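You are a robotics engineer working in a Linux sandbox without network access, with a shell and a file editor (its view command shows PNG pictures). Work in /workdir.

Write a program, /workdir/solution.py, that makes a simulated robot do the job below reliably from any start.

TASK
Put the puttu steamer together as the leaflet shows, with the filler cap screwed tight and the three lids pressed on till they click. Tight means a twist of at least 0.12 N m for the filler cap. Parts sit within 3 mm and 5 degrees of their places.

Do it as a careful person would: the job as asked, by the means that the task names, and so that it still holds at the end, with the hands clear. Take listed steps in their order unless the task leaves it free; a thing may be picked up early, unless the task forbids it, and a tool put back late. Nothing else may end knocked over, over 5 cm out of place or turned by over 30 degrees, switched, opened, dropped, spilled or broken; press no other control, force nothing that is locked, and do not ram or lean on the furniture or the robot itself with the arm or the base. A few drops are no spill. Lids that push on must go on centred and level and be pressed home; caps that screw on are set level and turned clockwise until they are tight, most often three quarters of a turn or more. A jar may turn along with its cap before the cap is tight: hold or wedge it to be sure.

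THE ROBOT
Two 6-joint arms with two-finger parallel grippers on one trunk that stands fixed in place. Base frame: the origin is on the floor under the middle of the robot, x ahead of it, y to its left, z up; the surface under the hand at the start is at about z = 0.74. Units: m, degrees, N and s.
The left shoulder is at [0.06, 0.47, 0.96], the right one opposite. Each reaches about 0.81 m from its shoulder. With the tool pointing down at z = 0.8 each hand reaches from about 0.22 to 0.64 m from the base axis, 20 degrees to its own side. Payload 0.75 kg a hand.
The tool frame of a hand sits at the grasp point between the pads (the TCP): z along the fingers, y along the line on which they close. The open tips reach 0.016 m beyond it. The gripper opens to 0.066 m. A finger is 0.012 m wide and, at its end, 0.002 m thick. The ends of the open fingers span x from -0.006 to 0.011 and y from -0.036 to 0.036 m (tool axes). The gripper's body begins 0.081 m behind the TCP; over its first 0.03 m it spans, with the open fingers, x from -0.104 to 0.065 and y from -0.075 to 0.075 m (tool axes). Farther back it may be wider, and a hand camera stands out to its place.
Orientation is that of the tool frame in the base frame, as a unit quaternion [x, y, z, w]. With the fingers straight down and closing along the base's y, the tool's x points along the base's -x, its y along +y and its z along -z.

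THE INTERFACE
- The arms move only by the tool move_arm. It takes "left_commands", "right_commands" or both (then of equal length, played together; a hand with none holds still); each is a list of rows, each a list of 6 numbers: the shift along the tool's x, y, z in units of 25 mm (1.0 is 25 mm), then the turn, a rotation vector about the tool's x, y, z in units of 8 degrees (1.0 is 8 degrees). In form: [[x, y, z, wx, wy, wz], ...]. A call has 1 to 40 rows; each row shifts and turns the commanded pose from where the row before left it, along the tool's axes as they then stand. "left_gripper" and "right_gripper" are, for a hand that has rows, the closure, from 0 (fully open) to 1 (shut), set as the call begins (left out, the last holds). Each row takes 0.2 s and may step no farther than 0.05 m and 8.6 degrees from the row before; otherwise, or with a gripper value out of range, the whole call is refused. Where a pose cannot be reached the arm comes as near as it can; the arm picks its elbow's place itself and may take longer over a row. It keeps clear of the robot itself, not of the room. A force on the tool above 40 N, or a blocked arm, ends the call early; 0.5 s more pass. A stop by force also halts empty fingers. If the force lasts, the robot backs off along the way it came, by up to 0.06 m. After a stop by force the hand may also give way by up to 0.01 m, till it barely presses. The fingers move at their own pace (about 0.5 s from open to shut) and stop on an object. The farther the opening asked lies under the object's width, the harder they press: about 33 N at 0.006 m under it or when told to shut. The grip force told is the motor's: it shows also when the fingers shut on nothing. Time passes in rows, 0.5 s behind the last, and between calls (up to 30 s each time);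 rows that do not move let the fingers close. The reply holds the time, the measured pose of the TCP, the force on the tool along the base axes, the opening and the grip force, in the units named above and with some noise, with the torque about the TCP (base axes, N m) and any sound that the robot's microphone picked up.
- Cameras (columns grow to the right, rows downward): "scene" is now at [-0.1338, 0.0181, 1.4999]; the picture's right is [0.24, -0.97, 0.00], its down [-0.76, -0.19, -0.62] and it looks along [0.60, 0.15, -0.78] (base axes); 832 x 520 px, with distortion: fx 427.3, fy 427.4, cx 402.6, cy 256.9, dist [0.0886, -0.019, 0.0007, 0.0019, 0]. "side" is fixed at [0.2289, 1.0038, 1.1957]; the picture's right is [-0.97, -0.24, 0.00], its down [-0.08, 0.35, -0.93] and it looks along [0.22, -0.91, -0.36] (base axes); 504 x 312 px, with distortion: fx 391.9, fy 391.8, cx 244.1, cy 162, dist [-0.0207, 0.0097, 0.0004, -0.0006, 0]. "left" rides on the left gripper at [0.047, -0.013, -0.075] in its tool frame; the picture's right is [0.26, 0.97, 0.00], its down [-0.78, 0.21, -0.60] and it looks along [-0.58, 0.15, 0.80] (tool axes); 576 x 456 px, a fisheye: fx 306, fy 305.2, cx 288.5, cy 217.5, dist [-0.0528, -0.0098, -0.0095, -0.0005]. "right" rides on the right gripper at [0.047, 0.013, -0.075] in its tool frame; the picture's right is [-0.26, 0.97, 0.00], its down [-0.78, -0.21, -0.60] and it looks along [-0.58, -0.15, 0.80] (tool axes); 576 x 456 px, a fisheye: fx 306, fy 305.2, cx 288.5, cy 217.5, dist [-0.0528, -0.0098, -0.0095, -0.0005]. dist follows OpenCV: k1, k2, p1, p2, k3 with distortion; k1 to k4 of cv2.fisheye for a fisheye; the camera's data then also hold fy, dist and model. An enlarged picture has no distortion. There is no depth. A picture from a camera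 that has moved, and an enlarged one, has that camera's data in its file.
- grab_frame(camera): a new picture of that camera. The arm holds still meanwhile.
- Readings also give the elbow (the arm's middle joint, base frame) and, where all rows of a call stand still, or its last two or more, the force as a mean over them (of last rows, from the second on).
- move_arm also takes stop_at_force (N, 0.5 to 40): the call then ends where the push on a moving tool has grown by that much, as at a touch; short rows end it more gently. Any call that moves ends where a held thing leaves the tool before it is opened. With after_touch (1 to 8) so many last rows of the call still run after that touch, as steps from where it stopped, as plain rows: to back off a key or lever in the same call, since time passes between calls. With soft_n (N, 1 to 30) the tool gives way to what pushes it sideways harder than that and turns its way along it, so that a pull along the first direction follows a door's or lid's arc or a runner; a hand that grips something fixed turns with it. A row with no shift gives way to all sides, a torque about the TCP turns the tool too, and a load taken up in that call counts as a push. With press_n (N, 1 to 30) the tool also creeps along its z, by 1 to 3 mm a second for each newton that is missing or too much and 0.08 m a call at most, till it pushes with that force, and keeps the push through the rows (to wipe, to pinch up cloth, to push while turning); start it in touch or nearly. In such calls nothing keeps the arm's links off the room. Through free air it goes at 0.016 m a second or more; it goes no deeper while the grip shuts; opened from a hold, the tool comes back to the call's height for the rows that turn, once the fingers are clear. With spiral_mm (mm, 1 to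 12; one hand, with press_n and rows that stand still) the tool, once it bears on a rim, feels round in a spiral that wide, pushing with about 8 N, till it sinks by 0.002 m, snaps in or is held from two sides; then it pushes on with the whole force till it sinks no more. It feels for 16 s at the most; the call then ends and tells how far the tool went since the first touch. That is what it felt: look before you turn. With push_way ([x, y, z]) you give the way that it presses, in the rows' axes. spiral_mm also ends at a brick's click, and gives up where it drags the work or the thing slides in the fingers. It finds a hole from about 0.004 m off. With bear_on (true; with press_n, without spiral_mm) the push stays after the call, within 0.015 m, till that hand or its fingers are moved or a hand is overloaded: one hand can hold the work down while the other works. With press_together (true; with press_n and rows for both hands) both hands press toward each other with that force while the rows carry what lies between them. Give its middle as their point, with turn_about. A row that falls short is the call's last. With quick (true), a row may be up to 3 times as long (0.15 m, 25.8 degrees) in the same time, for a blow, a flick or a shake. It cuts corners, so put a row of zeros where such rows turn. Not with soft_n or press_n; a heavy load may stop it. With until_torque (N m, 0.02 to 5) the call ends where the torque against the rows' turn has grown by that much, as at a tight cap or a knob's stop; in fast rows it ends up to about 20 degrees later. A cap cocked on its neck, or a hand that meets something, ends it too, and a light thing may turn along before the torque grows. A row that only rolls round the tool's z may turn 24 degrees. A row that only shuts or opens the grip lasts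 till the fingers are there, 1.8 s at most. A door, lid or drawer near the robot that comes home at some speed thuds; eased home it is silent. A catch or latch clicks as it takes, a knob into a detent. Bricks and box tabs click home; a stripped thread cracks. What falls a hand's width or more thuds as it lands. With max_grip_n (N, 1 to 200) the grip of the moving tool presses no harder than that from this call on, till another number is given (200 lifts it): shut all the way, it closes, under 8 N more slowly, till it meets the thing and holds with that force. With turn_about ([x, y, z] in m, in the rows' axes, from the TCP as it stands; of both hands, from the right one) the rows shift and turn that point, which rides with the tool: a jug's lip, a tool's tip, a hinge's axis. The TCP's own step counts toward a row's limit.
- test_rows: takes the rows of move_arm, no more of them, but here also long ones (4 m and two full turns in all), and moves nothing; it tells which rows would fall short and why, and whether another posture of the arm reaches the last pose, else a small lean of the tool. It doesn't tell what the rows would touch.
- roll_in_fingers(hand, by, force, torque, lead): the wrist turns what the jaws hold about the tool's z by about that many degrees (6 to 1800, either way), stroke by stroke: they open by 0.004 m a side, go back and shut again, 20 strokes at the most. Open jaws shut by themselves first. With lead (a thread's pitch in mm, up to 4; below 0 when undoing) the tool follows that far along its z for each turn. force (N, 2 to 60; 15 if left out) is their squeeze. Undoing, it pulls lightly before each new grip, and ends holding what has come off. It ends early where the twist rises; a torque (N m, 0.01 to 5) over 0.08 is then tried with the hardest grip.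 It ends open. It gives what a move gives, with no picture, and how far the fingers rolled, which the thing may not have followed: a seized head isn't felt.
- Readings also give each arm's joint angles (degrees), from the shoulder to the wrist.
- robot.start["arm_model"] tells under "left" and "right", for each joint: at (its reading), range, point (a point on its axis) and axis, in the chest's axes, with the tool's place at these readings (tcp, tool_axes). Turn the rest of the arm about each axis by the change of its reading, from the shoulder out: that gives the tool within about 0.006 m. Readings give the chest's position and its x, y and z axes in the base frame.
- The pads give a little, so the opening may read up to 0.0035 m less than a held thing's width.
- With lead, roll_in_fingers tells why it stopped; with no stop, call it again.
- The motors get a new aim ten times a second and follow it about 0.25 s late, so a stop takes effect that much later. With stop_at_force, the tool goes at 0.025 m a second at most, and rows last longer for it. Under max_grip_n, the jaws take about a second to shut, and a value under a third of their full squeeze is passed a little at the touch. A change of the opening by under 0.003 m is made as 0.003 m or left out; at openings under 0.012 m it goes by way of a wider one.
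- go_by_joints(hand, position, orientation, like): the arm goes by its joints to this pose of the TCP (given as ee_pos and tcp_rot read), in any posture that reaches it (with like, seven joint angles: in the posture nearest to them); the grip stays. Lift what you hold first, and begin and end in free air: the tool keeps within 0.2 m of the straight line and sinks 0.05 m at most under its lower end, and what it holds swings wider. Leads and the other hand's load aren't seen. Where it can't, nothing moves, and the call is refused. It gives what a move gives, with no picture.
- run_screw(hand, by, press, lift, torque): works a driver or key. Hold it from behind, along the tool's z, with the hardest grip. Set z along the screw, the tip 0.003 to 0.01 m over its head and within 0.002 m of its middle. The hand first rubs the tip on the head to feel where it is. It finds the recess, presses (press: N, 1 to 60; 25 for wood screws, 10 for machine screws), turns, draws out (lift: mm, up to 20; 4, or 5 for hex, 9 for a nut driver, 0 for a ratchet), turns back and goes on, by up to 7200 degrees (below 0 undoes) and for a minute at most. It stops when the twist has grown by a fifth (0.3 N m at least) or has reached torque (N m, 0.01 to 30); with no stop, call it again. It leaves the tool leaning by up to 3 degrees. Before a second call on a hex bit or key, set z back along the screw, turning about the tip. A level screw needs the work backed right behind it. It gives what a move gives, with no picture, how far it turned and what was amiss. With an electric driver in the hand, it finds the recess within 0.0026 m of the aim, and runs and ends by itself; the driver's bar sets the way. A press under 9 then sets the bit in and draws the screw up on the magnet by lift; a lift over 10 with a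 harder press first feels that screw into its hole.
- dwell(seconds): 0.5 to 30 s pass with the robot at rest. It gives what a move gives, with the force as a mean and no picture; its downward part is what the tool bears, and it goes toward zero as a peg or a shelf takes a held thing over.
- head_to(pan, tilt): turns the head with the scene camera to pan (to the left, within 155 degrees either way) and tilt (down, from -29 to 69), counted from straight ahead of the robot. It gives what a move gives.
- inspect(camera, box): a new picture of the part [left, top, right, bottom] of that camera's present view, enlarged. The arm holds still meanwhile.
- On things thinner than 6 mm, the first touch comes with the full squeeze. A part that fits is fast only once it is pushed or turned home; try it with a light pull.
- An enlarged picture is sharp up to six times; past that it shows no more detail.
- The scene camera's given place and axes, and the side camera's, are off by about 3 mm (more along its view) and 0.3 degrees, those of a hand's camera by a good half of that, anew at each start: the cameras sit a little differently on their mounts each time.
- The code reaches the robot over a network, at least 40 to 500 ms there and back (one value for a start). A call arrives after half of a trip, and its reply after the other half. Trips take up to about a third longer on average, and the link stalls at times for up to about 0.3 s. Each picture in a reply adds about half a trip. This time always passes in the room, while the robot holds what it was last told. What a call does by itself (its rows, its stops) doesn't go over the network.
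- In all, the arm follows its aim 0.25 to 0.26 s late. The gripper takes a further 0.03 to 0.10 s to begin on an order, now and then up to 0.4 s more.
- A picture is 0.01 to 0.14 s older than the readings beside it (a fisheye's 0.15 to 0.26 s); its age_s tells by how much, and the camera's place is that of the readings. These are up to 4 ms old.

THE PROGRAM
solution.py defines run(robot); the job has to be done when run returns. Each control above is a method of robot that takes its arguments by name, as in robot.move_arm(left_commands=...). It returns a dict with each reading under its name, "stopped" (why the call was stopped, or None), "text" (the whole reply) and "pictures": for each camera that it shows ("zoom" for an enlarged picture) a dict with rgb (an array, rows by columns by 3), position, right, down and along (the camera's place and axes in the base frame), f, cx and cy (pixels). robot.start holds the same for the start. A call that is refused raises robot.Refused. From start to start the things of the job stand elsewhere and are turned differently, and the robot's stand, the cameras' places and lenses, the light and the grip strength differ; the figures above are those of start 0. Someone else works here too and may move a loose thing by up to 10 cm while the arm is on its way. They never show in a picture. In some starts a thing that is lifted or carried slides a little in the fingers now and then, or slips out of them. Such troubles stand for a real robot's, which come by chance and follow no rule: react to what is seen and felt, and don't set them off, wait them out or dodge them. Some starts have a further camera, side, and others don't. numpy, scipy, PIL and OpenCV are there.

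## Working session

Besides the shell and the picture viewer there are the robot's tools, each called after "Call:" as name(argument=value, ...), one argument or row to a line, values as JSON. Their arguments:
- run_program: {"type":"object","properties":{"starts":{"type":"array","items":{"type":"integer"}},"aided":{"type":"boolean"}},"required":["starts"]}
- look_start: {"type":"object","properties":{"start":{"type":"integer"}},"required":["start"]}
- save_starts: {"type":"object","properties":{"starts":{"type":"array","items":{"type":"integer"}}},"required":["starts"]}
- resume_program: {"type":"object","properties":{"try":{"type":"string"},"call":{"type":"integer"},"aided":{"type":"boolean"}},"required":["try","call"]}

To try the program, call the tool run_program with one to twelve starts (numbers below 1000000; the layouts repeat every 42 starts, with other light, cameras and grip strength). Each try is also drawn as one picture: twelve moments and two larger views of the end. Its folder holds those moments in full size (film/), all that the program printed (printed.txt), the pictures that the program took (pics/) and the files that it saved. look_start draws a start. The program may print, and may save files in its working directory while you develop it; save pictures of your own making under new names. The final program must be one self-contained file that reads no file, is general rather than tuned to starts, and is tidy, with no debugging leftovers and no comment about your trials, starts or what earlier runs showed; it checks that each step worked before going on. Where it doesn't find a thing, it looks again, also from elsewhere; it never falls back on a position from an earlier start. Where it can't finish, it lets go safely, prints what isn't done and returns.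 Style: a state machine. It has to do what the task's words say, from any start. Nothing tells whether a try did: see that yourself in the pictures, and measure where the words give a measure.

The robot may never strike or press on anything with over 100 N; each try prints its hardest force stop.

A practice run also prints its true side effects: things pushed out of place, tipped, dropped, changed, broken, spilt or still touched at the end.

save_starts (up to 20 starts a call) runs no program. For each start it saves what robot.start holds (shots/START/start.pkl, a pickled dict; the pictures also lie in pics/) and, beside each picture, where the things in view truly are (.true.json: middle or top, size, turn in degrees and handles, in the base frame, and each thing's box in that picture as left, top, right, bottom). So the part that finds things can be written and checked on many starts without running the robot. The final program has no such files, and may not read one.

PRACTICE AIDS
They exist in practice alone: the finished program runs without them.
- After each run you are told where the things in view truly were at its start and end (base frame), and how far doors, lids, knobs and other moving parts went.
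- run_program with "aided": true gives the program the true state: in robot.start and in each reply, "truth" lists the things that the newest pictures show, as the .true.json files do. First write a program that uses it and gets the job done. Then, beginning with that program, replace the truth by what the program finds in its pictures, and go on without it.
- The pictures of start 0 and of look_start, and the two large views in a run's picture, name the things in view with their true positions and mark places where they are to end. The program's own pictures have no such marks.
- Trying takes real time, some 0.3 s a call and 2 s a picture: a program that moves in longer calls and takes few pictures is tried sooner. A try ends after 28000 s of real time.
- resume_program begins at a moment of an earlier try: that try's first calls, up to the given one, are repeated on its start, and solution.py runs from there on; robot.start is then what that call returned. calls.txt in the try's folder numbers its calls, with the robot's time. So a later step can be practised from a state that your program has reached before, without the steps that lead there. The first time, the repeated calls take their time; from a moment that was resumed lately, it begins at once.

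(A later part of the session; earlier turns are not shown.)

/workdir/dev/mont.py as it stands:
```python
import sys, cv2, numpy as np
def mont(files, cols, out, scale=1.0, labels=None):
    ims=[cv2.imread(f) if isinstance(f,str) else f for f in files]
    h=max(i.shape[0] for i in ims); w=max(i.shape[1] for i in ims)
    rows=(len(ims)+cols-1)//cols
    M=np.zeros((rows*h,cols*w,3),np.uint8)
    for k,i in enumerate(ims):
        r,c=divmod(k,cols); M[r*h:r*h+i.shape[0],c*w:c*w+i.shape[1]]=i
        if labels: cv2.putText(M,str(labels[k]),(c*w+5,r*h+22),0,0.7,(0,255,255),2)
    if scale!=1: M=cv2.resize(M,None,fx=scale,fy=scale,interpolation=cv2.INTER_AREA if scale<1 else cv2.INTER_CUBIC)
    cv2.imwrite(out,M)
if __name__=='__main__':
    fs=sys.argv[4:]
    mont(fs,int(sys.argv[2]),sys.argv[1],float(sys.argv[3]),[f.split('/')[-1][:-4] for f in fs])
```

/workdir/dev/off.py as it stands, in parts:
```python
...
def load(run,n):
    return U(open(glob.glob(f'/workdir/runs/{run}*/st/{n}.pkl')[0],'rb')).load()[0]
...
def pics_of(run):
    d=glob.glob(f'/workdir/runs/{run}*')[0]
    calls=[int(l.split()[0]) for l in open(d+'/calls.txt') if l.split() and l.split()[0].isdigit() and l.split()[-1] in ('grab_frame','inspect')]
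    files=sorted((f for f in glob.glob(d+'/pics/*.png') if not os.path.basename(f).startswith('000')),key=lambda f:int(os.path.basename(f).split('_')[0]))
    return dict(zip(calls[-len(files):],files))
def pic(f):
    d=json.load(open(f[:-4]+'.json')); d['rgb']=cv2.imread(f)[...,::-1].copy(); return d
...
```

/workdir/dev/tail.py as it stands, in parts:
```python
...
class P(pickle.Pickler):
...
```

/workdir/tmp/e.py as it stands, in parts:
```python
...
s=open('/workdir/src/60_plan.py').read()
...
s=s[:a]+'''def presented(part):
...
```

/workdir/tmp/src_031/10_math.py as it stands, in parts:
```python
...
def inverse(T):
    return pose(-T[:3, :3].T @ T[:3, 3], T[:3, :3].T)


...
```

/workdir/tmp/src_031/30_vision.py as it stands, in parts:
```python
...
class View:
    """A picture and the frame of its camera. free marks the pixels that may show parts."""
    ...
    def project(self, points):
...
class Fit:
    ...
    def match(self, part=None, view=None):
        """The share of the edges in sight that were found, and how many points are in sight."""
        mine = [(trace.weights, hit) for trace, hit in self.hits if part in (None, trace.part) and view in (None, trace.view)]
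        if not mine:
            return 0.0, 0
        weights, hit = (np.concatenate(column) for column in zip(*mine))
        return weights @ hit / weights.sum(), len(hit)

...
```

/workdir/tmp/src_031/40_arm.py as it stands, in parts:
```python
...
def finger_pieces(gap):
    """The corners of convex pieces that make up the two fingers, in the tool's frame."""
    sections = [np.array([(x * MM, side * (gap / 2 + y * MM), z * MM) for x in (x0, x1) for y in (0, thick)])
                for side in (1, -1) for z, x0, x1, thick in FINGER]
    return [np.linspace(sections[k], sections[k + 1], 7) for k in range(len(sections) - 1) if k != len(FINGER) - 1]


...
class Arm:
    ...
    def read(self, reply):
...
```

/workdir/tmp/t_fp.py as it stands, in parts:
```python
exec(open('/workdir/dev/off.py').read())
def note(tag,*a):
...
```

```bash
cd /workdir; for s in 74 75 76 77 78 79 80 81 86 104 88 90; do echo "== $s: snaps $(grep -c 'HEARD.*snap' runs/031_start$s/log.txt) thuds $(grep -c 'HEARD.*thud' runs/031_start$s/log.txt) other: $(grep HEARD runs/031_start$s/log.txt | grep -v snap | cut -c1-100 | head -3)"; grep -E "CHECK (cap|lid)" runs/031_start$s/log.txt | cut -c13- | tr '\n' ';'; echo; done
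```

```text
== 74: snaps 3 thuds 0 other: 
CHECK cap [0.09 0.04 0.01] 0.3543;CHECK lid [-0.76  0.36  0.5 ] 0.4211;CHECK lid [ 0.07  0.13 -0.2 ] 0.4167;CHECK lid [-0.1  -0.23 -0.17] 0.3921;
== 75: snaps 3 thuds 0 other: 
CHECK cap [-0.05  0.05 -0.09] 0.4223;CHECK lid [-0.29  0.22 -0.1 ] 0.4125;CHECK lid [ 0.3  -0.06 -0.4 ] 0.2589;CHECK lid [ 0.95 -0.75 -0.31] 0.4734;
== 76: snaps 3 thuds 0 other: 
CHECK cap [-0.18 -0.09 -0.  ] 0.6385;CHECK lid [ 0.54 -0.   -0.48] 0.5374;CHECK lid [ 0.65 -0.42 -0.11] 0.4818;CHECK lid [-0.45  0.08  0.23] 0.4638;
== 77: snaps 3 thuds 0 other: 
CHECK cap [-0.   -0.01 -0.05] 0.276;CHECK lid [-0.66 -0.38 -0.23] 0.1138;CHECK lid [ 0.26 -0.04 -0.57] 0.6318;CHECK lid [-0.32  0.31 -0.07] 0.4977;
== 78: snaps 3 thuds 0 other: 
CHECK cap [-0.27 -0.01  0.11] 0.231;CHECK lid [-0.45 -0.28 -0.04] 0.118;CHECK lid [-0.17 -0.11 -0.  ] 0.5391;CHECK lid [ 0.15 -0.13 -0.18] 0.792;
== 79: snaps 3 thuds 0 other: 
CHECK cap [-0.07  0.01  0.04] 0.1717;CHECK lid [-1.2   0.29  0.61] 0.8548;CHECK lid [-0.04 -0.03 -0.14] 0.3029;CHECK lid [-0.12 -0.29  0.12] 0.3122;
== 80: snaps 3 thuds 0 other: 
CHECK cap [-0.18  0.04  0.09] 0.4377;CHECK lid [-0.53 -0.17 -0.12] 0.2743;CHECK lid [ 0.25  0.04 -0.44] 0.784;CHECK lid [-0.2   0.08 -0.28] 0.4579;
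== 81: snaps 3 thuds 0 other: 
CHECK cap [ 0.09 -0.01  0.04] 0.4797;CHECK lid [-0.26  0.2  -0.28] 0.5693;CHECK lid [ 0.47 -0.65 -0.24] 0.8983;CHECK lid [ 0.34 -0.09 -0.36] 0.8472;
== 86: snaps 3 thuds 0 other: 
CHECK cap [-0.15  0.02  0.04] 0.4083;CHECK lid [-0.8   0.05  0.19] 0.3443;CHECK lid [ 0.2   0.29 -0.48] 0.5423;CHECK lid [ 0.1  -0.13 -0.38] 0.4934;
== 104: snaps 3 thuds 0 other: 
CHECK cap [ 0.1  -0.03 -0.06] 0.3953;CHECK lid [-0.5  -0.24 -0.1 ] 0.6351;CHECK lid [-0.11 -0.07 -0.13] 0.3203;CHECK lid [-0.11  0.06 -0.33] 0.3337;
== 88: snaps 3 thuds 0 other: 
CHECK cap [-0.17  0.09  0.15] 0.5071;CHECK lid [ 0.6  -0.12  0.04] 1.5304;CHECK lid [-0.23  0.3  -0.06] 0.5816;CHECK lid [ 0.24 -0.15 -0.37] 0.9581;
== 90: snaps 3 thuds 0 other: 
CHECK cap [-0.08  0.06 -0.1 ] 0.3827;CHECK lid [-0.76 -0.22  0.12] 0.3575;CHECK lid [ 0.23 -0.26 -0.4 ] 0.3727;CHECK lid [-0.17  0.31 -0.16] 0.6184;
```

View /workdir/runs/031_start74/film.png

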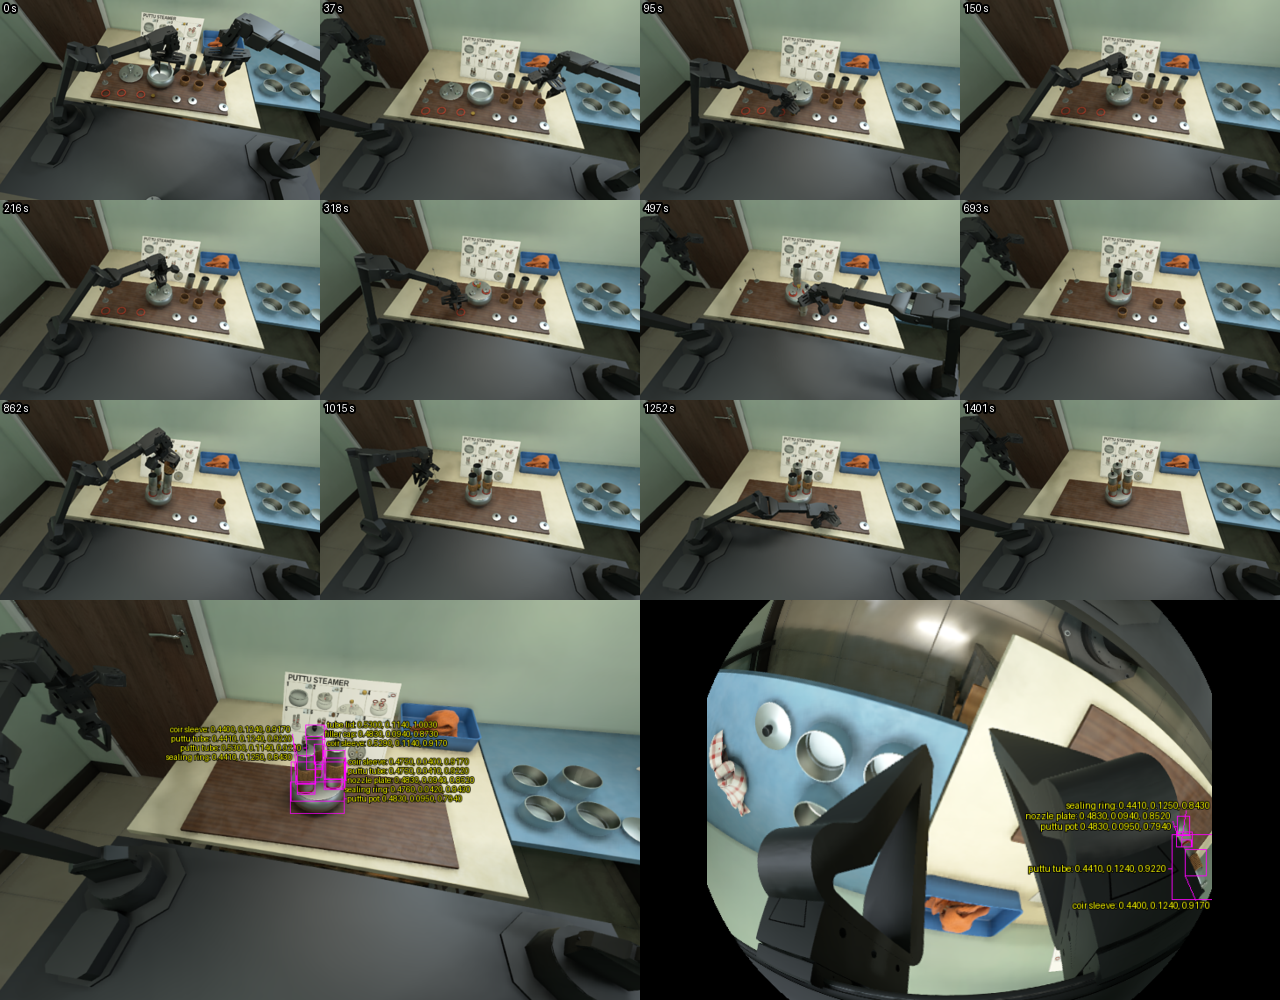

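```bash
cd /workdir && for s in 74 86 104; do echo "=== $s"; grep -v -E " (followed|settle|pose) " runs/031_start$s/log.txt | grep -B7 -A2 "TROUBLE the sieve" | cut -c1-190; done
```

```text
=== 74
 523 1130.9 way 2.1715 [-45.33  25.38  80.6   12.12  46.76 152.97] 0.024
 524 1137.4 state align [('sieve', 2)] left cpu 171 wall 2330
 526 1137.4 look True 0 0.84/666 sieve 0.00/0 tube 0.00/0 | 0.98/1298 sieve 0.97/123 tube 0.99/136 u 2.1 low:
 526 1137.4 seen [ -1.37   1.78 152.97] [ -2.19   1.4  153.69] 0.4385 [ 0.73  0.6  -0.33  0.34  0.52  0.2 ]
 535 1153.6 state enter [('sieve', 2)] left cpu 172 wall 2356
 536 1155.8 enter 136.6 [ -4.08  -0.34 135.56] [0.  0.  2.1]
 537 1158.0 enter 136.6 [ -5.18  -1.05 135.32] [-2.4  3.1 -1. ]
 537 1158.0 TROUBLE the sieve doesn't go in
 537 1158.0 state recover [('sieve', 2)] left cpu 172 wall 2370
 539 1161.2 state carry [('sieve', 2)] left cpu 172 wall 2379
=== 86
 348  745.2 way 2.2741 [-35.92  32.73  69.41  18.16  52.8  136.05] 0.024
 349  754.4 state align [('sieve', 0)] left cpu 114 wall 1703
 351  754.4 look True 0 0.86/75 sieve 0.50/4 tube 0.00/0 | 0.98/839 sieve 0.98/108 tube 0.96/89 u 4.9 low:
 351  754.4 seen [  1.28   0.77 154.22] [ -3.73   0.21 147.76] 0.8189 [-6.97  1.21  2.99 -0.05  0.74 -0.03]
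 353  759.2 state enter [('sieve', 0)] left cpu 114 wall 1715
 354  761.6 enter 136.6 [  1.62  -0.79 139.93] [ 2.1 -2.4  6.3]
 355  763.9 enter 136.6 [  3.37  -2.09 140.1 ] [ 4.4 -2.6  3.6]
 355  763.9 TROUBLE the sieve doesn't go in
 355  763.9 state recover [('sieve', 0)] left cpu 114 wall 1731
 357  767.3 state carry [('sieve', 0)] left cpu 114 wall 1739
 357  767.3 way 3.2724 [-33.36  32.01  69.05  11.4   50.59 151.29] 0.018
 358  769.9 state align [('sieve', 0)] left cpu 115 wall 1743
 360  769.9 look True 0 0.82/29 sieve 0.50/4 tube 0.00/0 | 0.98/864 sieve 0.95/127 tube 0.98/93 u 1.3 low:
 360  769.9 seen [ -0.71   0.71 153.9 ] [ -0.33   1.03 154.39] 0.998 [ 0.26 -0.49 -0.36  0.64 -0.03  0.35]
 362  774.8 state enter [('sieve', 0)] left cpu 115 wall 1754
 363  777.0 enter 136.6 [  2.56  -2.23 140.33] [ 4.8 -4.   7.1]
 364  779.3 enter 136.6 [  3.25  -2.72 140.09] [-0.9  0.  -0.2]
 364  779.3 TROUBLE the sieve doesn't go in
 364  779.3 state recover [('sieve', 0)] left cpu 115 wall 1770
 366  782.5 state set_down [('sieve', 0)] left cpu 115 wall 1781
=== 104
 363  811.5 way 2.2616 [ -28.24   32.97   68.92  -14.74   53.17 -139.35] 0.024
 364  818.0 state align [('sieve', 0)] left cpu 117 wall 1836
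 366  818.0 look True 0 0.95/209 sieve 0.00/0 tube 0.00/0 | 0.97/835 sieve 0.97/121 tube 0.99/79 u 2.7 low:
 366  818.0 seen [ -0.73  -0.56 153.67] [ -1.8   -0.69 152.31] 0.7146 [-1.13  0.87  0.89  0.7   0.31  0.4 ]
 372  829.9 state enter [('sieve', 0)] left cpu 118 wall 1857
 373  832.1 enter 136.6 [  1.62  -1.12 137.06] [ 2.3 -0.4  4.4]
 374  834.4 enter 136.6 [  4.09  -2.79 136.83] [-2.1  1.   1. ]
 374  834.4 TROUBLE the sieve doesn't go in
 374  834.4 state recover [('sieve', 0)] left cpu 118 wall 1873
 376  837.6 state carry [('sieve', 0)] left cpu 118 wall 1883
 376  837.6 way 3.1723 [ -29.75   32.15   69.82   -9.21   50.67 -153.11] 0.018
 377  840.8 state align [('sieve', 0)] left cpu 118 wall 1888
 379  840.8 look True 0 0.97/140 sieve 0.00/0 tube 0.00/0 | 0.96/828 sieve 0.93/121 tube 0.98/81 u 2.5 low:
 379  840.8 seen [ -0.36  -2.08 154.35] [  0.64  -0.97 155.85] 1.3967 [ 0.28 -1.52 -1.4   1.09  0.38  0.63]
 380  844.2 state enter [('sieve', 0)] left cpu 119 wall 1897
 381  846.5 enter 136.6 [ -0.05  -1.37 139.02] [-4.6  3.3 -0.7]
 382  848.7 enter 136.6 [  0.76  -1.61 139.18] [-3.5  2.5 -2.9]
 382  848.7 TROUBLE the sieve doesn't go in
 382  848.7 state recover [('sieve', 0)] left cpu 119 wall 1913
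 384  852.0 state carry [('sieve', 0)] left cpu 119 wall 1918
 384  852.0 way 5.2541 [ -29.27   33.01   68.67  -10.43   51.92 -152.6 ] 0.024
 385  854.2 state align [('sieve', 0)] left cpu 119 wall 1921
 387  854.2 look True 0 0.97/137 sieve 0.00/0 tube 0.00/0 | 0.97/827 sieve 0.96/122 tube 0.98/83 u 1.6 low:
 387  854.2 seen [  0.81  -1.31 156.61] [  0.79  -0.39 156.31] 0.7595 [-1.02 -0.32 -0.15  0.49 -0.17  0.26]
 390  861.1 state enter [('sieve', 0)] left cpu 120 wall 1933
 391  863.4 enter 136.6 [  0.33  -0.41 138.72] [-5.7  3.3 -2. ]
 392  865.6 enter 136.6 [  2.08  -1.67 138.64] [ 9.3 -4.2  8.7]
 392  865.6 TROUBLE the sieve doesn't go in
 392  865.6 state recover [('sieve', 0)] left cpu 120 wall 1949
 394  868.9 state set_down [('sieve', 0)] left cpu 120 wall 1958
```

```bash
cd /workdir && python3 dev/rings.py 031_start74 031_start75 031_start76 031_start77 031_start78 031_start79 031_start80 031_start81 031_start86 031_start104 031_start88 031_start90 2>&1 | cut -c1-150
```

```text
74 140 tilt  0.7 high dir  -28 foot near/side/z   0.3  -0.4  -4.4 tilt near/side  2.0 -0.1 tip r 21.4 z  0.7 floor  4.4 F [ 4.5 -3.2 -0.1]
74 158 tilt  0.5 high dir   83 foot near/side/z   0.6   0.7  -3.1 tilt near/side  1.8 -0.3 tip r 21.4 z  3.0 floor  5.5 F [ 0.   0.2 -0.4]
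74 176 tilt  0.3 high dir -100 foot near/side/z  -0.5  -0.5  -2.9 tilt near/side  1.8  0.0 tip r 20.4 z  1.2 floor  3.6 F [ 0.3 -0.9 -1.2]
75 133 tilt  0.4 high dir   84 foot near/side/z  -0.4  -0.2  -2.9 tilt near/side  1.8 -0.0 tip r 21.0 z  2.4 floor  4.5 F [-3.4  3.3 -2.6]
75 156 tilt 18.4 high dir -134 foot near/side/z   1.1   1.9  -3.3 tilt near/side  2.1 -0.9 tip r 21.9 z  0.9 floor  3.4 F [ 0.3 -0.3 -1.9]
75 229 tilt 20.3 high dir  -58 foot near/side/z  -0.9   2.2  -2.8 tilt near/side  1.1 -0.3 tip r 20.0 z  1.6 floor  3.9 F [ 2.2 -2.3  0.4]
75 247 tilt 14.4 high dir  150 foot near/side/z   1.1  -1.0  -3.3 tilt near/side  2.1  0.4 tip r 21.9 z  2.5 floor  4.8 F [ 0.7 -0.3 -1.2]
76 152 tilt  0.8 high dir  -99 foot near/side/z   0.4  -0.1  -5.1 tilt near/side  1.9  0.2 tip r 21.5 z  0.6 floor  5.0 F [ 7.4 -4.8  0.4]
76 170 tilt  0.3 high dir  179 foot near/side/z   0.7   0.5  -4.6 tilt near/side  1.7 -0.1 tip r 21.8 z  0.4 floor  4.5 F [ 3.3 -2.8 -0.4]
76 188 tilt  0.4 high dir -151 foot near/side/z   0.8   0.1  -3.4 tilt near/side  1.9  0.1 tip r 21.7 z  2.0 floor  4.7 F [-0.3  0.1 -1.2]
77 123 tilt  0.3 high dir  -85 foot near/side/z   1.2   0.2  -4.8 tilt near/side  2.1 -0.3 tip r 22.2 z  1.1 floor  5.1 F [-2.   1.4 -2.2]
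77 142 tilt  0.7 high dir -137 foot near/side/z   0.7   0.2  -3.5 tilt near/side  1.9 -0.1 tip r 21.9 z  1.4 floor  4.3 F [0.  1.2 0.2]
77 161 tilt  0.4 high dir -111 foot near/side/z   0.7   1.0  -3.2 tilt near/side  2.0 -0.2 tip r 21.7 z  2.7 floor  5.2 F [-3.2  0.9 -0.6]
78 140 tilt  0.5 high dir   15 foot near/side/z   0.4   0.1  -3.2 tilt near/side  1.9  0.2 tip r 22.4 z  1.5 floor  3.9 F [ 3.5 -3.8 -0.5]
78 161 tilt  0.5 high dir  -32 foot near/side/z   0.1   1.3  -2.6 tilt near/side  1.9 -0.5 tip r 21.0 z  2.9 floor  4.8 F [ 3.3 -4.8 -0.4]
78 189 tilt  0.4 high dir  -58 foot near/side/z   0.8   0.1  -3.3 tilt near/side  1.8 -0.1 tip r 21.8 z  1.5 floor  4.2 F [-0.6  1.3 -1.5]
79 184 tilt  0.6 high dir  -84 foot near/side/z  -0.0  -1.0  -3.8 tilt near/side  1.9  0.3 tip r 21.0 z  2.6 floor  5.7 F [-5.5  3.5 -2.8]
79 203 tilt 18.9 high dir  -54 foot near/side/z   0.5   0.4  -2.8 tilt near/side  1.7 -0.1 tip r 21.7 z  2.0 floor  4.2 F [-3.4  1.9 -1.5]
79 231 tilt  0.3 high dir -164 foot near/side/z   1.2   0.4  -5.3 tilt near/side  1.7 -0.2 tip r 22.3 z  0.8 floor  5.4 F [-1.4  0.2 -1.2]
80 124 tilt  0.6 high dir   90 foot near/side/z   0.7   0.3  -4.2 tilt near/side  2.0  0.0 tip r 22.0 z  1.4 floor  4.9 F [ 8.2 -3.4  1. ]
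80 143 tilt  0.3 high dir  -48 foot near/side/z   2.1   0.6  -5.4 tilt near/side  2.1  0.1 tip r 23.1 z -0.0 floor  4.6 F [-0.4 -0.5 -1.4]
80 177 tilt  0.7 high dir -147 foot near/side/z   0.5   0.7  -5.6 tilt near/side  1.8 -0.4 tip r 21.6 z -0.6 floor  4.5 F [ 3.  -1.1  0.4]
81 130 tilt 24.1 high dir  165 foot near/side/z   1.0  -1.5  -3.1 tilt near/side  1.7  0.3 tip r 22.2 z  1.5 floor  3.9 F [ 2.3 -1.6  0.6]
81 149 tilt  0.5 high dir  121 foot near/side/z   1.2  -0.5  -1.7 tilt near/side  1.7  0.2 tip r 22.2 z  1.4 floor  2.6 F [ 0.8  0.  -1.2]
81 169 tilt 19.6 high dir -171 foot near/side/z   1.4   1.1  -3.5 tilt near/side  1.7  0.5 tip r 22.4 z  0.8 floor  3.7 F [-0.3  1.2 -1. ]
81 195 tilt  0.6 high dir  175 foot near/side/z   1.0   0.7  -4.0 tilt near/side  1.8 -0.6 tip r 22.0 z  3.5 floor  6.5 F [-4.2  2.2 -1.8]
81 213 tilt  0.5 high dir -173 foot near/side/z   1.0   0.8  -3.2 tilt near/side  1.9 -0.4 tip r 22.0 z  1.2 floor  3.7 F [-3.3  1.8 -2.5]
86 134 tilt  1.0 high dir  -93 foot near/side/z   0.2   0.3  -4.5 tilt near/side  1.8  0.4 tip r 21.4 z -0.0 floor  3.9 F [ 1.4 -0.9 -1.2]
86 153 tilt 15.4 high dir   30 foot near/side/z  -0.2  -1.1  -3.4 tilt near/side  1.7  0.1 tip r 21.0 z  1.3 floor  4.2 F [-2.9  1.1 -1.2]
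86 180 tilt  0.3 high dir -102 foot near/side/z   0.6  -0.1  -4.3 tilt near/side  2.1 -0.1 tip r 21.8 z  1.1 floor  4.7 F [ 2.1 -1.7 -0.6]
04 152 tilt  0.7 high dir -106 foot near/side/z   1.7   0.8  -3.4 tilt near/side  2.1  0.0 tip r 22.6 z  1.5 floor  4.2 F [ 8.1 -4.   1.6]
04 170 tilt 13.1 high dir   75 foot near/side/z  -0.1  -0.9  -3.3 tilt near/side  1.9 -0.1 tip r 21.0 z  2.1 floor  4.7 F [ 2.  -1.9 -0.6]
04 202 tilt  0.4 high dir -129 foot near/side/z   0.8  -0.2  -2.7 tilt near/side  1.9 -0.0 tip r 21.6 z  3.8 floor  5.8 F [-0.4  1.2 -0.7]
88 141 tilt  0.6 high dir -151 foot near/side/z   0.7   0.3  -4.4 tilt near/side  1.9 -0.0 tip r 21.6 z  1.3 floor  5.0 F [ 8.3 -5.6  0.1]
88 161 tilt  1.5 high dir  -52 foot near/side/z  -0.2  -1.1  -3.3 tilt near/side  1.9  0.3 tip r 20.8 z  1.5 floor  4.1 F [ 1.1  1.  -1.9]
88 179 tilt  0.1 high dir   70 foot near/side/z   1.2  -0.4  -3.7 tilt near/side  1.8 -0.1 tip r 22.5 z  1.6 floor  4.6 F [ 4.1 -2.1  0.3]
90 131 tilt  0.1 high dir -156 foot near/side/z  -0.3   0.5  -2.9 tilt near/side  1.8  0.2 tip r 21.7 z  3.2 floor  5.4 F [-3.3  1.3 -0.6]
90 150 tilt  0.3 high dir  123 foot near/side/z   0.0  -0.1  -4.1 tilt near/side  1.9 -0.2 tip r 21.1 z  0.6 floor  4.1 F [ 8.9 -5.8 -0.5]
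90 169 tilt  0.3 high dir  -53 foot near/side/z   1.3  -0.3  -4.6 tilt near/side  2.0 -0.2 tip r 22.4 z  1.6 floor  5.4 F [ 7.2 -2.9 -0.6]
```

```bash
cd /workdir && for s in 74 75 76 77 78 79 80 81 86 104 88 90; do awk -v s=$s '/state /{st=$4; k=$5} /plans/{p=$0} st=="align" && k ~ /sieve/ && / look /{l=$0} st=="align" && k ~ /sieve/ && / seen /{split(p,a,"\\), "); print s, substr(l,1,90), substr(p,length(p)-6), substr($0,index($0,"]")+1,200)}' runs/031_start$s/log.txt; done | cut -c1-200; ls runs/031_start86/ov | grep -E "^03(51|60)"; python3 dev/mont.py tmp/m.png 2 0.8 runs/031_start86/ov/0351_0a.jpg runs/031_start86/ov/0351_1a.jpg runs/031_start86/ov/0360_0a.jpg runs/031_start86/ov/0360_1a.jpg
```

```text
74  476 1030.5 look True 0 0.96/34 sieve 0.00/0 tube 0.00/0 | 0.97/869 sieve 0.98/119 tube 0. , -38)]  [ -3.49   0.84 153.64] 0.647 [ 0.02  0.55 -0.    0.35  0.77  0.27]
74  500 1082.5 look True 0 0.90/159 sieve 0.00/0 tube 0.00/0 | 0.96/1206 sieve 0.96/122 tube  , -38)]  [ -4.73  -0.69 151.17] 0.5575 [-0.22  1.17  0.47  0.15  0.97  0.12]
74  526 1137.4 look True 0 0.84/666 sieve 0.00/0 tube 0.00/0 | 0.98/1298 sieve 0.97/123 tube  , -30)]  [ -2.19   1.4  153.69] 0.4385 [ 0.73  0.6  -0.33  0.34  0.52  0.2 ]
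74  542 1164.9 look True 0 0.80/474 sieve 0.00/0 tube 0.00/0 | 0.98/1300 sieve 0.99/122 tube  , -30)]  [ -1.91   2.56 151.83] 1.4982 [-1.07  1.11  0.08 -0.7  -0.97 -0.4 ]
75  474 1065.1 look True 0 0.94/114 sieve 0.00/0 tube 0.00/0 | 0.98/839 sieve 0.99/117 tube 0 , -46)]  [ -1.44   1.52 152.96] 0.3681 [ 0.23  0.12  0.19 -0.05  0.52 -0.04]
75  495 1111.0 look True 0 0.95/162 sieve 0.00/0 tube 0.00/0 | 0.96/1357 sieve 0.99/120 tube  , -38)]  [ -0.35   0.74 155.17] 0.6984 [ 0.14 -0.52 -0.61  0.32  0.15  0.25]
75  518 1163.8 look True 0 0.87/724 sieve 0.74/8 tube 0.00/0 | 0.95/1322 sieve 0.94/123 tube  , -30)]  [ -2.55  -2.27 154.13] 0.9082 [2.32 0.24 0.53 0.04 0.63 0.03]
76  358  873.4 look True 0 0.76/224 sieve 0.28/7 tube 0.00/0 | 0.97/827 sieve 0.98/116 tube 0 , -30)]  [ -2.54  -2.69 152.14] 0.5517 [0.12 0.12 0.36 0.64 0.44 0.37]
76  381  927.8 look True 0 0.90/192 sieve 0.65/7 tube 0.00/0 | 0.96/1244 sieve 0.96/117 tube  , -30)]  [ -1.99  -1.21 156.13] 1.021 [ 0.27 -0.49  0.42  0.8   0.2   0.46]
76  402  978.4 look True 0 0.75/733 sieve 0.25/4 tube 0.00/0 | 0.97/1289 sieve 0.99/117 tube  , -30)]  [ -0.44  -0.22 153.55] 0.4687 [0.33 0.28 0.19 0.36 0.33 0.21]
77  325  790.7 look True 0 0.92/65 sieve 0.00/0 tube 0.00/0 | 0.96/824 sieve 0.99/86 tube 0.9 , -30)]  [ -0.5   -1.23 149.05] 0.9487 [-0.89  0.03  0.36  0.23  1.25  0.13]
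77  346  844.9 look True 0 0.81/365 sieve 0.00/0 tube 0.00/0 | 0.94/1290 sieve 0.96/83 tube 0 , -30)]  [ -2.64  -0.8  152.03] 0.7091 [-2.43 -0.9   0.99  0.16  0.72  0.09]
77  367  899.1 look True 0 0.82/380 sieve 0.00/0 tube 0.00/0 | 0.95/1375 sieve 0.99/124 tube  , -30)]  [ -3.31   2.79 154.65] 0.1784 [-1.15  0.94  0.42 -0.01  0.3  -0.01]
78  409  994.3 look True 0 0.93/68 sieve 0.00/0 tube 0.00/0 | 0.97/868 sieve 0.96/118 tube 0. , -38)]  [ -4.92   0.26 157.61] 1.3771 [-1.29  1.44  1.22  0.83  0.93  0.69]
78  437 1064.5 look True 0 0.90/87 sieve 0.00/0 tube 0.00/0 | 0.95/1362 sieve 0.98/121 tube 0 , -38)]  [ -2.12   2.85 156.04] 0.8337 [-0.3   0.19 -0.01  0.53  0.25  0.42]
78  459 1117.8 look True 0 0.79/611 sieve 0.73/4 tube 0.00/0 | 0.95/1376 sieve 0.96/117 tube  , -30)]  [  2.87  -0.83 155.28] 1.4324 [ 2.42 -0.16  0.61  0.47  0.87  0.29]
79  428  998.7 look True 0 0.89/80 sieve 0.00/0 tube 0.00/0 | 0.97/866 sieve 0.99/95 tube 0.9 , -30)]  [  1.76  -2.05 154.33] 0.8335 [-0.21 -0.22  0.09  0.15  0.73  0.09]
79  448 1049.3 look True 0 0.86/282 sieve 0.00/0 tube 0.00/0 | 0.97/1329 sieve 0.98/122 tube  , -30)]  [ -1.9    1.31 153.17] 0.4659 [-1.05  0.04  0.17  0.03  0.44  0.02]
79  473 1107.7 look True 0 0.75/460 sieve 0.00/0 tube 0.00/0 | 0.97/1392 sieve 0.99/122 tube  , -30)]  [ -0.69   0.87 155.32] 0.8386 [-0.27 -0.14 -0.04  0.26  0.5   0.15]
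80  332  723.7 look True 0 0.88/133 sieve 0.00/0 tube 0.00/0 | 0.96/821 sieve 0.97/89 tube 0. , -30)]  [ -3.47  -0.06 153.04] 0.8746 [-1.44  0.38  0.67 -0.33  1.14 -0.19]
80  352  771.9 look True 0 0.88/416 sieve 0.00/0 tube 0.00/0 | 0.95/1170 sieve 0.95/83 tube 0 , -30)]  [ -2.19  -1.66 151.53] 2.188 [-2.81  0.72  1.08 -0.7   1.99 -0.41]
80  372  818.9 look True 0 0.80/438 sieve 0.00/0 tube 0.00/0 | 0.96/1292 sieve 0.96/121 tube  , -30)]  [ -1.34  -2.89 154.56] 0.7678 [-0.51  1.51  0.65 -0.13  0.62 -0.07]
81  398  916.7 look True 0 0.88/32 sieve 0.00/0 tube 0.00/0 | 0.97/898 sieve 0.96/117 tube 1. , -38)]  [ -2.67   1.44 150.38] 0.6458 [-1.15 -0.07  0.04  0.45  1.    0.36]
81  419  968.3 look True 0 0.86/160 sieve 0.00/0 tube 0.00/0 | 0.96/1199 sieve 0.98/124 tube  , -38)]  [ -1.8    3.63 151.13] 0.6515 [-1.29 -0.16 -0.41  0.64  0.95  0.51]
81  444 1024.2 look True 0 0.82/602 sieve 0.00/0 tube 0.00/0 | 0.97/1310 sieve 0.95/124 tube  , -30)]  [ -2.66   3.3  153.25] 0.1896 [-1.84  1.02  0.67  0.17  0.48  0.1 ]
86  351  754.4 look True 0 0.86/75 sieve 0.50/4 tube 0.00/0 | 0.98/839 sieve 0.98/108 tube 0. , -30)]  [ -3.73   0.21 147.76] 0.8189 [-6.97  1.21  2.99 -0.05  0.74 -0.03]
86  360  769.9 look True 0 0.82/29 sieve 0.50/4 tube 0.00/0 | 0.98/864 sieve 0.95/127 tube 0. , -30)]  [ -0.33   1.03 154.39] 0.998 [ 0.26 -0.49 -0.36  0.64 -0.03  0.35]
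86  369  788.3 look True 0 0.90/137 sieve 0.53/7 | 0.98/656 sieve 0.95/137 u 1.6 low: , -30)]  [ 1.62  0.17 20.75] 0.5413 [-0.3  -1.1   0.72  0.29 -0.62  0.15]
86  381  817.0 look True 0 0.89/272 sieve 0.84/10 tube 0.00/0 | 0.98/970 sieve 0.95/113 tube  , -30)]  [ -0.14  -0.88 154.56] 0.7265 [-0.23  0.04 -0.    0.6   0.06  0.34]
86  401  863.0 look True 0 0.86/390 sieve 1.00/5 tube 0.00/0 | 0.96/1256 sieve 0.92/83 tube 0 , -30)]  [ -2.53   0.36 154.93] 0.7039 [-0.06  0.25 -0.36 -0.28  0.63 -0.16]
86  423  913.4 look True 0 0.84/462 sieve 1.00/4 tube 0.00/0 | 0.97/1340 sieve 0.99/122 tube  , -30)]  [ -0.27  -0.48 154.47] 0.5592 [-0.3   0.69 -0.82  0.11  0.48  0.06]
104  366  818.0 look True 0 0.95/209 sieve 0.00/0 tube 0.00/0 | 0.97/835 sieve 0.97/121 tube 0 , -30)]  [ -1.8   -0.69 152.31] 0.7146 [-1.13  0.87  0.89  0.7   0.31  0.4 ]
104  379  840.8 look True 0 0.97/140 sieve 0.00/0 tube 0.00/0 | 0.96/828 sieve 0.93/121 tube 0 , -30)]  [  0.64  -0.97 155.85] 1.3967 [ 0.28 -1.52 -1.4   1.09  0.38  0.63]
104  387  854.2 look True 0 0.97/137 sieve 0.00/0 tube 0.00/0 | 0.97/827 sieve 0.96/122 tube 0 , -30)]  [  0.79  -0.39 156.31] 0.7595 [-1.02 -0.32 -0.15  0.49 -0.17  0.26]
104  397  874.6 look True 0 0.00/0 sieve 0.00/0 | 0.97/238 sieve 0.96/130 u 2.9 low: , -30)]  [ 2.45 -5.32 18.37] 0.1139 [ 0.84 -3.65  3.96 -0.4  -0.09 -0.23]
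104  409  904.9 look True 0 0.93/52 sieve 0.00/0 tube 0.00/0 | 0.97/830 sieve 0.95/118 tube 0. , -30)]  [  0.27  -0.35 153.7 ] 0.6693 [ 0.01 -0.27 -0.37  0.17  0.69  0.1 ]
104  428  950.8 look True 0 0.99/125 sieve 0.00/0 tube 0.00/0 | 0.97/1281 sieve 0.97/117 tube  , -30)]  [  0.16   0.75 156.12] 0.8738 [ 0.02 -0.55 -1.01  0.5  -0.4   0.29]
104  449 1002.7 look True 0 0.89/648 sieve 0.00/0 tube 0.00/0 | 0.97/1306 sieve 0.98/118 tube  , -30)]  [  2.18  -0.86 156.81] 1.3031 [ 0.8  -1.47 -1.38  0.84  0.31  0.49]
88  351  758.9 look True 0 0.93/128 sieve 1.00/5 tube 0.00/0 | 0.96/1147 sieve 0.93/117 tube  , -30)]  [  0.1   -2.05 155.92] 1.4199 [-0.11 -0.94  1.16  1.15  0.49  0.65]
88  379  820.8 look True 0 0.91/74 sieve 1.00/4 tube 0.00/0 | 0.96/862 sieve 0.97/87 tube 0.9 , -30)]  [ -0.82  -0.55 153.92] 1.2282 [ 0.37  0.85  0.81 -0.56  1.43 -0.32]
88  400  867.5 look True 0 0.83/610 sieve 0.40/5 tube 0.00/0 | 0.96/1306 sieve 0.96/121 tube  , -30)]  [ -2.78  -1.6  152.3 ] 1.3637 [0.04 0.37 0.07 0.79 1.04 0.46]
90  325  725.8 look True 0 0.93/81 sieve 0.00/0 tube 0.00/0 | 0.96/783 sieve 0.98/71 tube 0.9 , -38)]  [  1.76   4.03 153.61] 1.2475 [-0.   -0.83  0.03  0.47  0.72  0.36]
90  345  776.1 look True 0 0.89/285 sieve 0.00/0 tube 0.00/0 | 0.94/1160 sieve 0.97/124 tube  , -30)]  [ -0.02   1.03 150.53] 0.6519 [-1.99 -0.9  -0.22  0.41 -0.14  0.24]
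90  369  833.0 look True 0 0.88/644 sieve 0.00/0 tube 0.00/0 | 0.95/1232 sieve 0.98/114 tube  , -30)]  [  0.77   0.75 155.91] 1.191 [ 2.24  0.36 -0.06  0.53  0.95  0.31]
0351_0a.jpg
0351_1a.jpg
0360_0a.jpg
0360_1a.jpg
```

View /workdir/tmp/m.png

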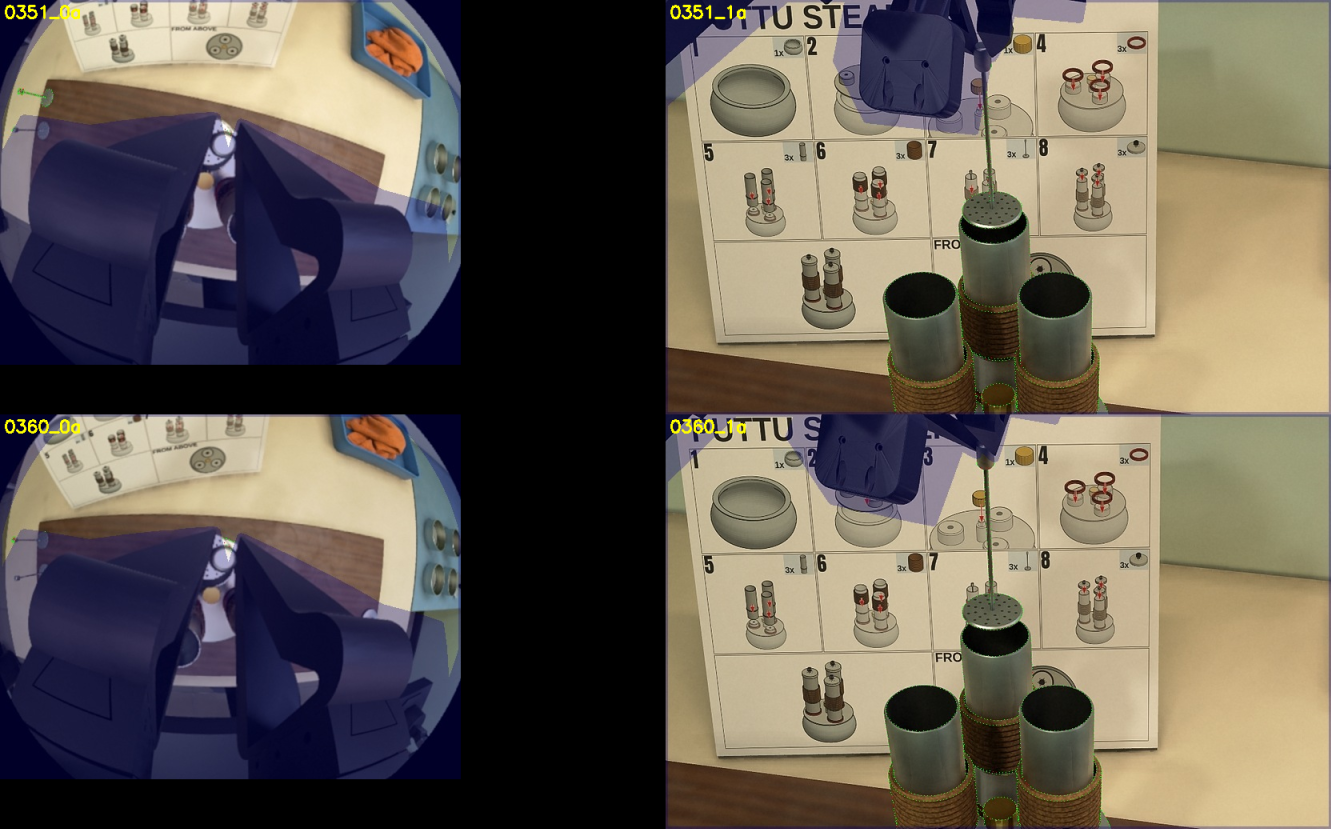

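```bash
cd /workdir && cat dev/off.py | head -60; ls runs/031_start86/pics | grep -E "^35[01]"; python3 - <<'EOF'
import cv2,glob,numpy as np
out=[]
for r,n in (('86',351),('86',360),('104',366),('74',526)):
    im=cv2.imread(f'/workdir/runs/031_start{r}/ov/{n:04d}_0a.jpg')
    out.append(cv2.resize(im[120:280,210:370],None,fx=4,fy=4,interpolation=cv2.INTER_CUBIC))
cv2.imwrite('/workdir/tmp/m.png',np.vstack([np.hstack(out[:2]),np.hstack(out[2:])]))
EOF
```

```text
import sys,pickle,glob,os,time
sys.path.insert(0,'/workdir/dev')
from mont import mont
for f in sorted(glob.glob('/workdir/src/*.py')): exec(compile(open(f).read(),f,'exec'))
exec(open('/workdir/dev/tail.py').read())
class Dummy:
    n=0;t=0;Refused=RuntimeError
ROBOT=Dummy(); T0=time.time()
def note(tag,*a):
    if tag not in('state',): print(tag,*a)
def load(run,n):
    return U(open(glob.glob(f'/workdir/runs/{run}*/st/{n}.pkl')[0],'rb')).load()[0]
import json
def pics_of(run):
    d=glob.glob(f'/workdir/runs/{run}*')[0]
    calls=[int(l.split()[0]) for l in open(d+'/calls.txt') if l.split() and l.split()[0].isdigit() and l.split()[-1] in ('grab_frame','inspect')]
    files=sorted((f for f in glob.glob(d+'/pics/*.png') if not os.path.basename(f).startswith('000')),key=lambda f:int(os.path.basename(f).split('_')[0]))
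    return dict(zip(calls[-len(files):],files))
def pic(f):
    d=json.load(open(f[:-4]+'.json')); d['rgb']=cv2.imread(f)[...,::-1].copy(); return d
def replay(run,n):
    """job at state n; pictures are served from the run, in order"""
    job=load(run,n); files=[f for k,f in sorted(pics_of(run).items()) if k>n]
    def serve(**k):
        f=files.pop(0); return {'pictures':{f[:-4].split('_')[-1]:pic(f)}}
    ROBOT.grab_frame=ROBOT.inspect=serve
    return job
_note=note
def note(tag,*a):
    if tag=='look':
        fit,focus,good,lvl=a
        mont([overlay(v,fit) for v in fit.views],2,'/workdir/tmp/m.png')
        print('look',good,lvl,' | '.join('%.2f/%d'%fit.match(None,v)+''.join(' %s %.2f/%d'%((p.kind,)+fit.match(p,v)) for p in focus) for v in fit.views))
    else: _note(tag,*a)
350_left.json
350_left.png
351_zoom.json
351_zoom.png
```

View /workdir/tmp/m.png

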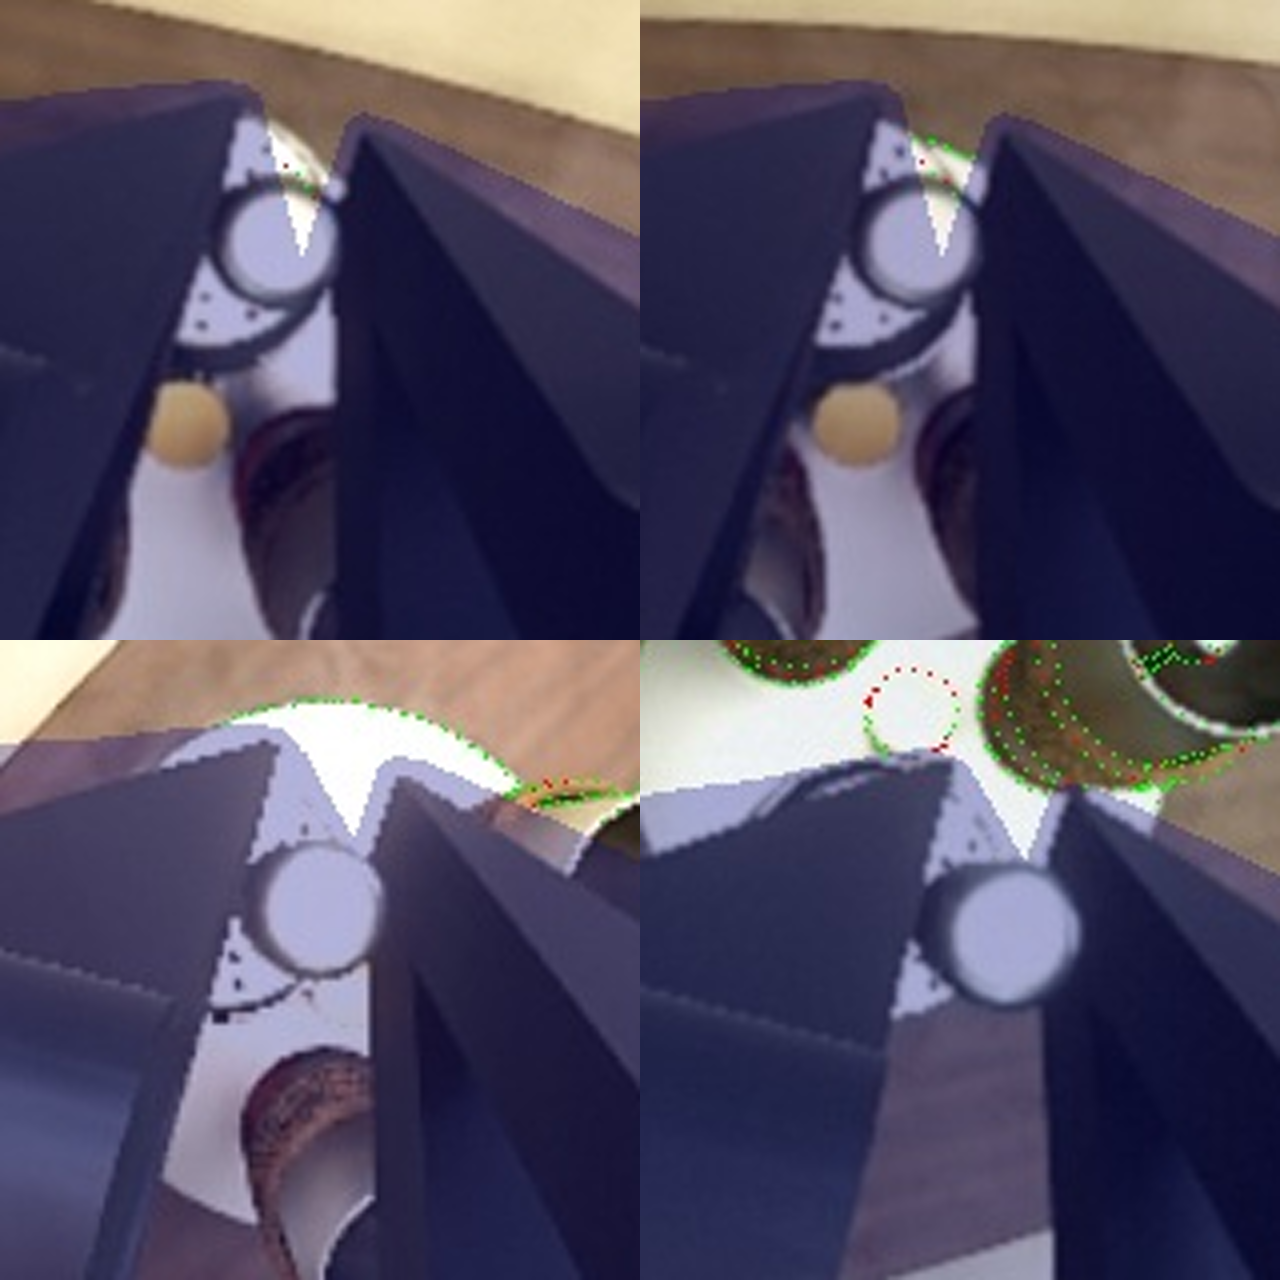

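```bash
cd /workdir && cat > dev/fing.py <<'EOF'
exec(open('/workdir/dev/off.py').read())
import re
def samples(run):
    d=glob.glob(f'/workdir/runs/{run}')[0]; P=pics_of(run); out=[]; seen=Counter()
    for l in open(d+'/log.txt'):
        m=re.match(r"\s*(\d+)\s+[\d.]+ state (align|check)",l)
        if m and int(m[1])+1 in P:
            n=int(m[1]); job=load(run,n); arm=job.arm; f=P[n+1]
            key=(arm.name,round(arm.gap*200))
            if arm.name not in f or seen[key]>=2: continue
            seen[key]+=1
            out.append((f,arm.name,arm.gap,inverse(arm.T)@arm.camera.T))
    return out
if __name__=='__main__':
    S=sum((samples('031_start'+s) for s in '74 76 77 80 86 90'.split()),[])
    pickle.dump(S,open('/workdir/tmp/fing.pkl','wb')); print(len(S),Counter((s[1],round(s[2]*1000)) for s in S))
EOF
python3 dev/fing.py && python3 - <<'EOF'
exec(open('/workdir/dev/off.py').read())
S=pickle.load(open('/workdir/tmp/fing.pkl','rb'))
class Cam: pass
ims=[];done=set()
for f,name,gap,T in S:
    k=round(gap*200)
    if name!='left' or k in done or len(ims)>=6 or k in (4,12): continue
    done.add(k); c=Cam(); c.T=T; v=View(pic(f),c); im=(255*(v.rgb[...,::-1]/255.)**.55).astype(np.uint8).copy()
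    for piece in finger_pieces(gap):
        for j in range(4):
            cv2.polylines(im,[v.project(piece[:,j]).astype(np.int32)],False,[(0,0,255),(0,160,255),(0,255,0),(255,255,0)][j],1)
    cv2.putText(im,'%.0f'%(gap*1000),(5,20),0,.7,(0,255,255),2); ims.append(im)
cv2.imwrite('/workdir/tmp/m.png',np.vstack([np.hstack(ims[:3]),np.hstack(ims[3:6])]))
EOF
```

```text
98 Counter({('left', 66): 12, ('left', 5): 11, ('left', 49): 11, ('left', 10): 11, ('right', 49): 10, ('left', 58): 7, ('left', 17): 6, ('left', 14): 6, ('left', 59): 5, ('left', 24): 3, ('right', 59): 3, ('right', 58): 3, ('right', 14): 3, ('left', 25): 3, ('right', 24): 1, ('left', 50): 1, ('left', 4): 1, ('left', 9): 1})
```

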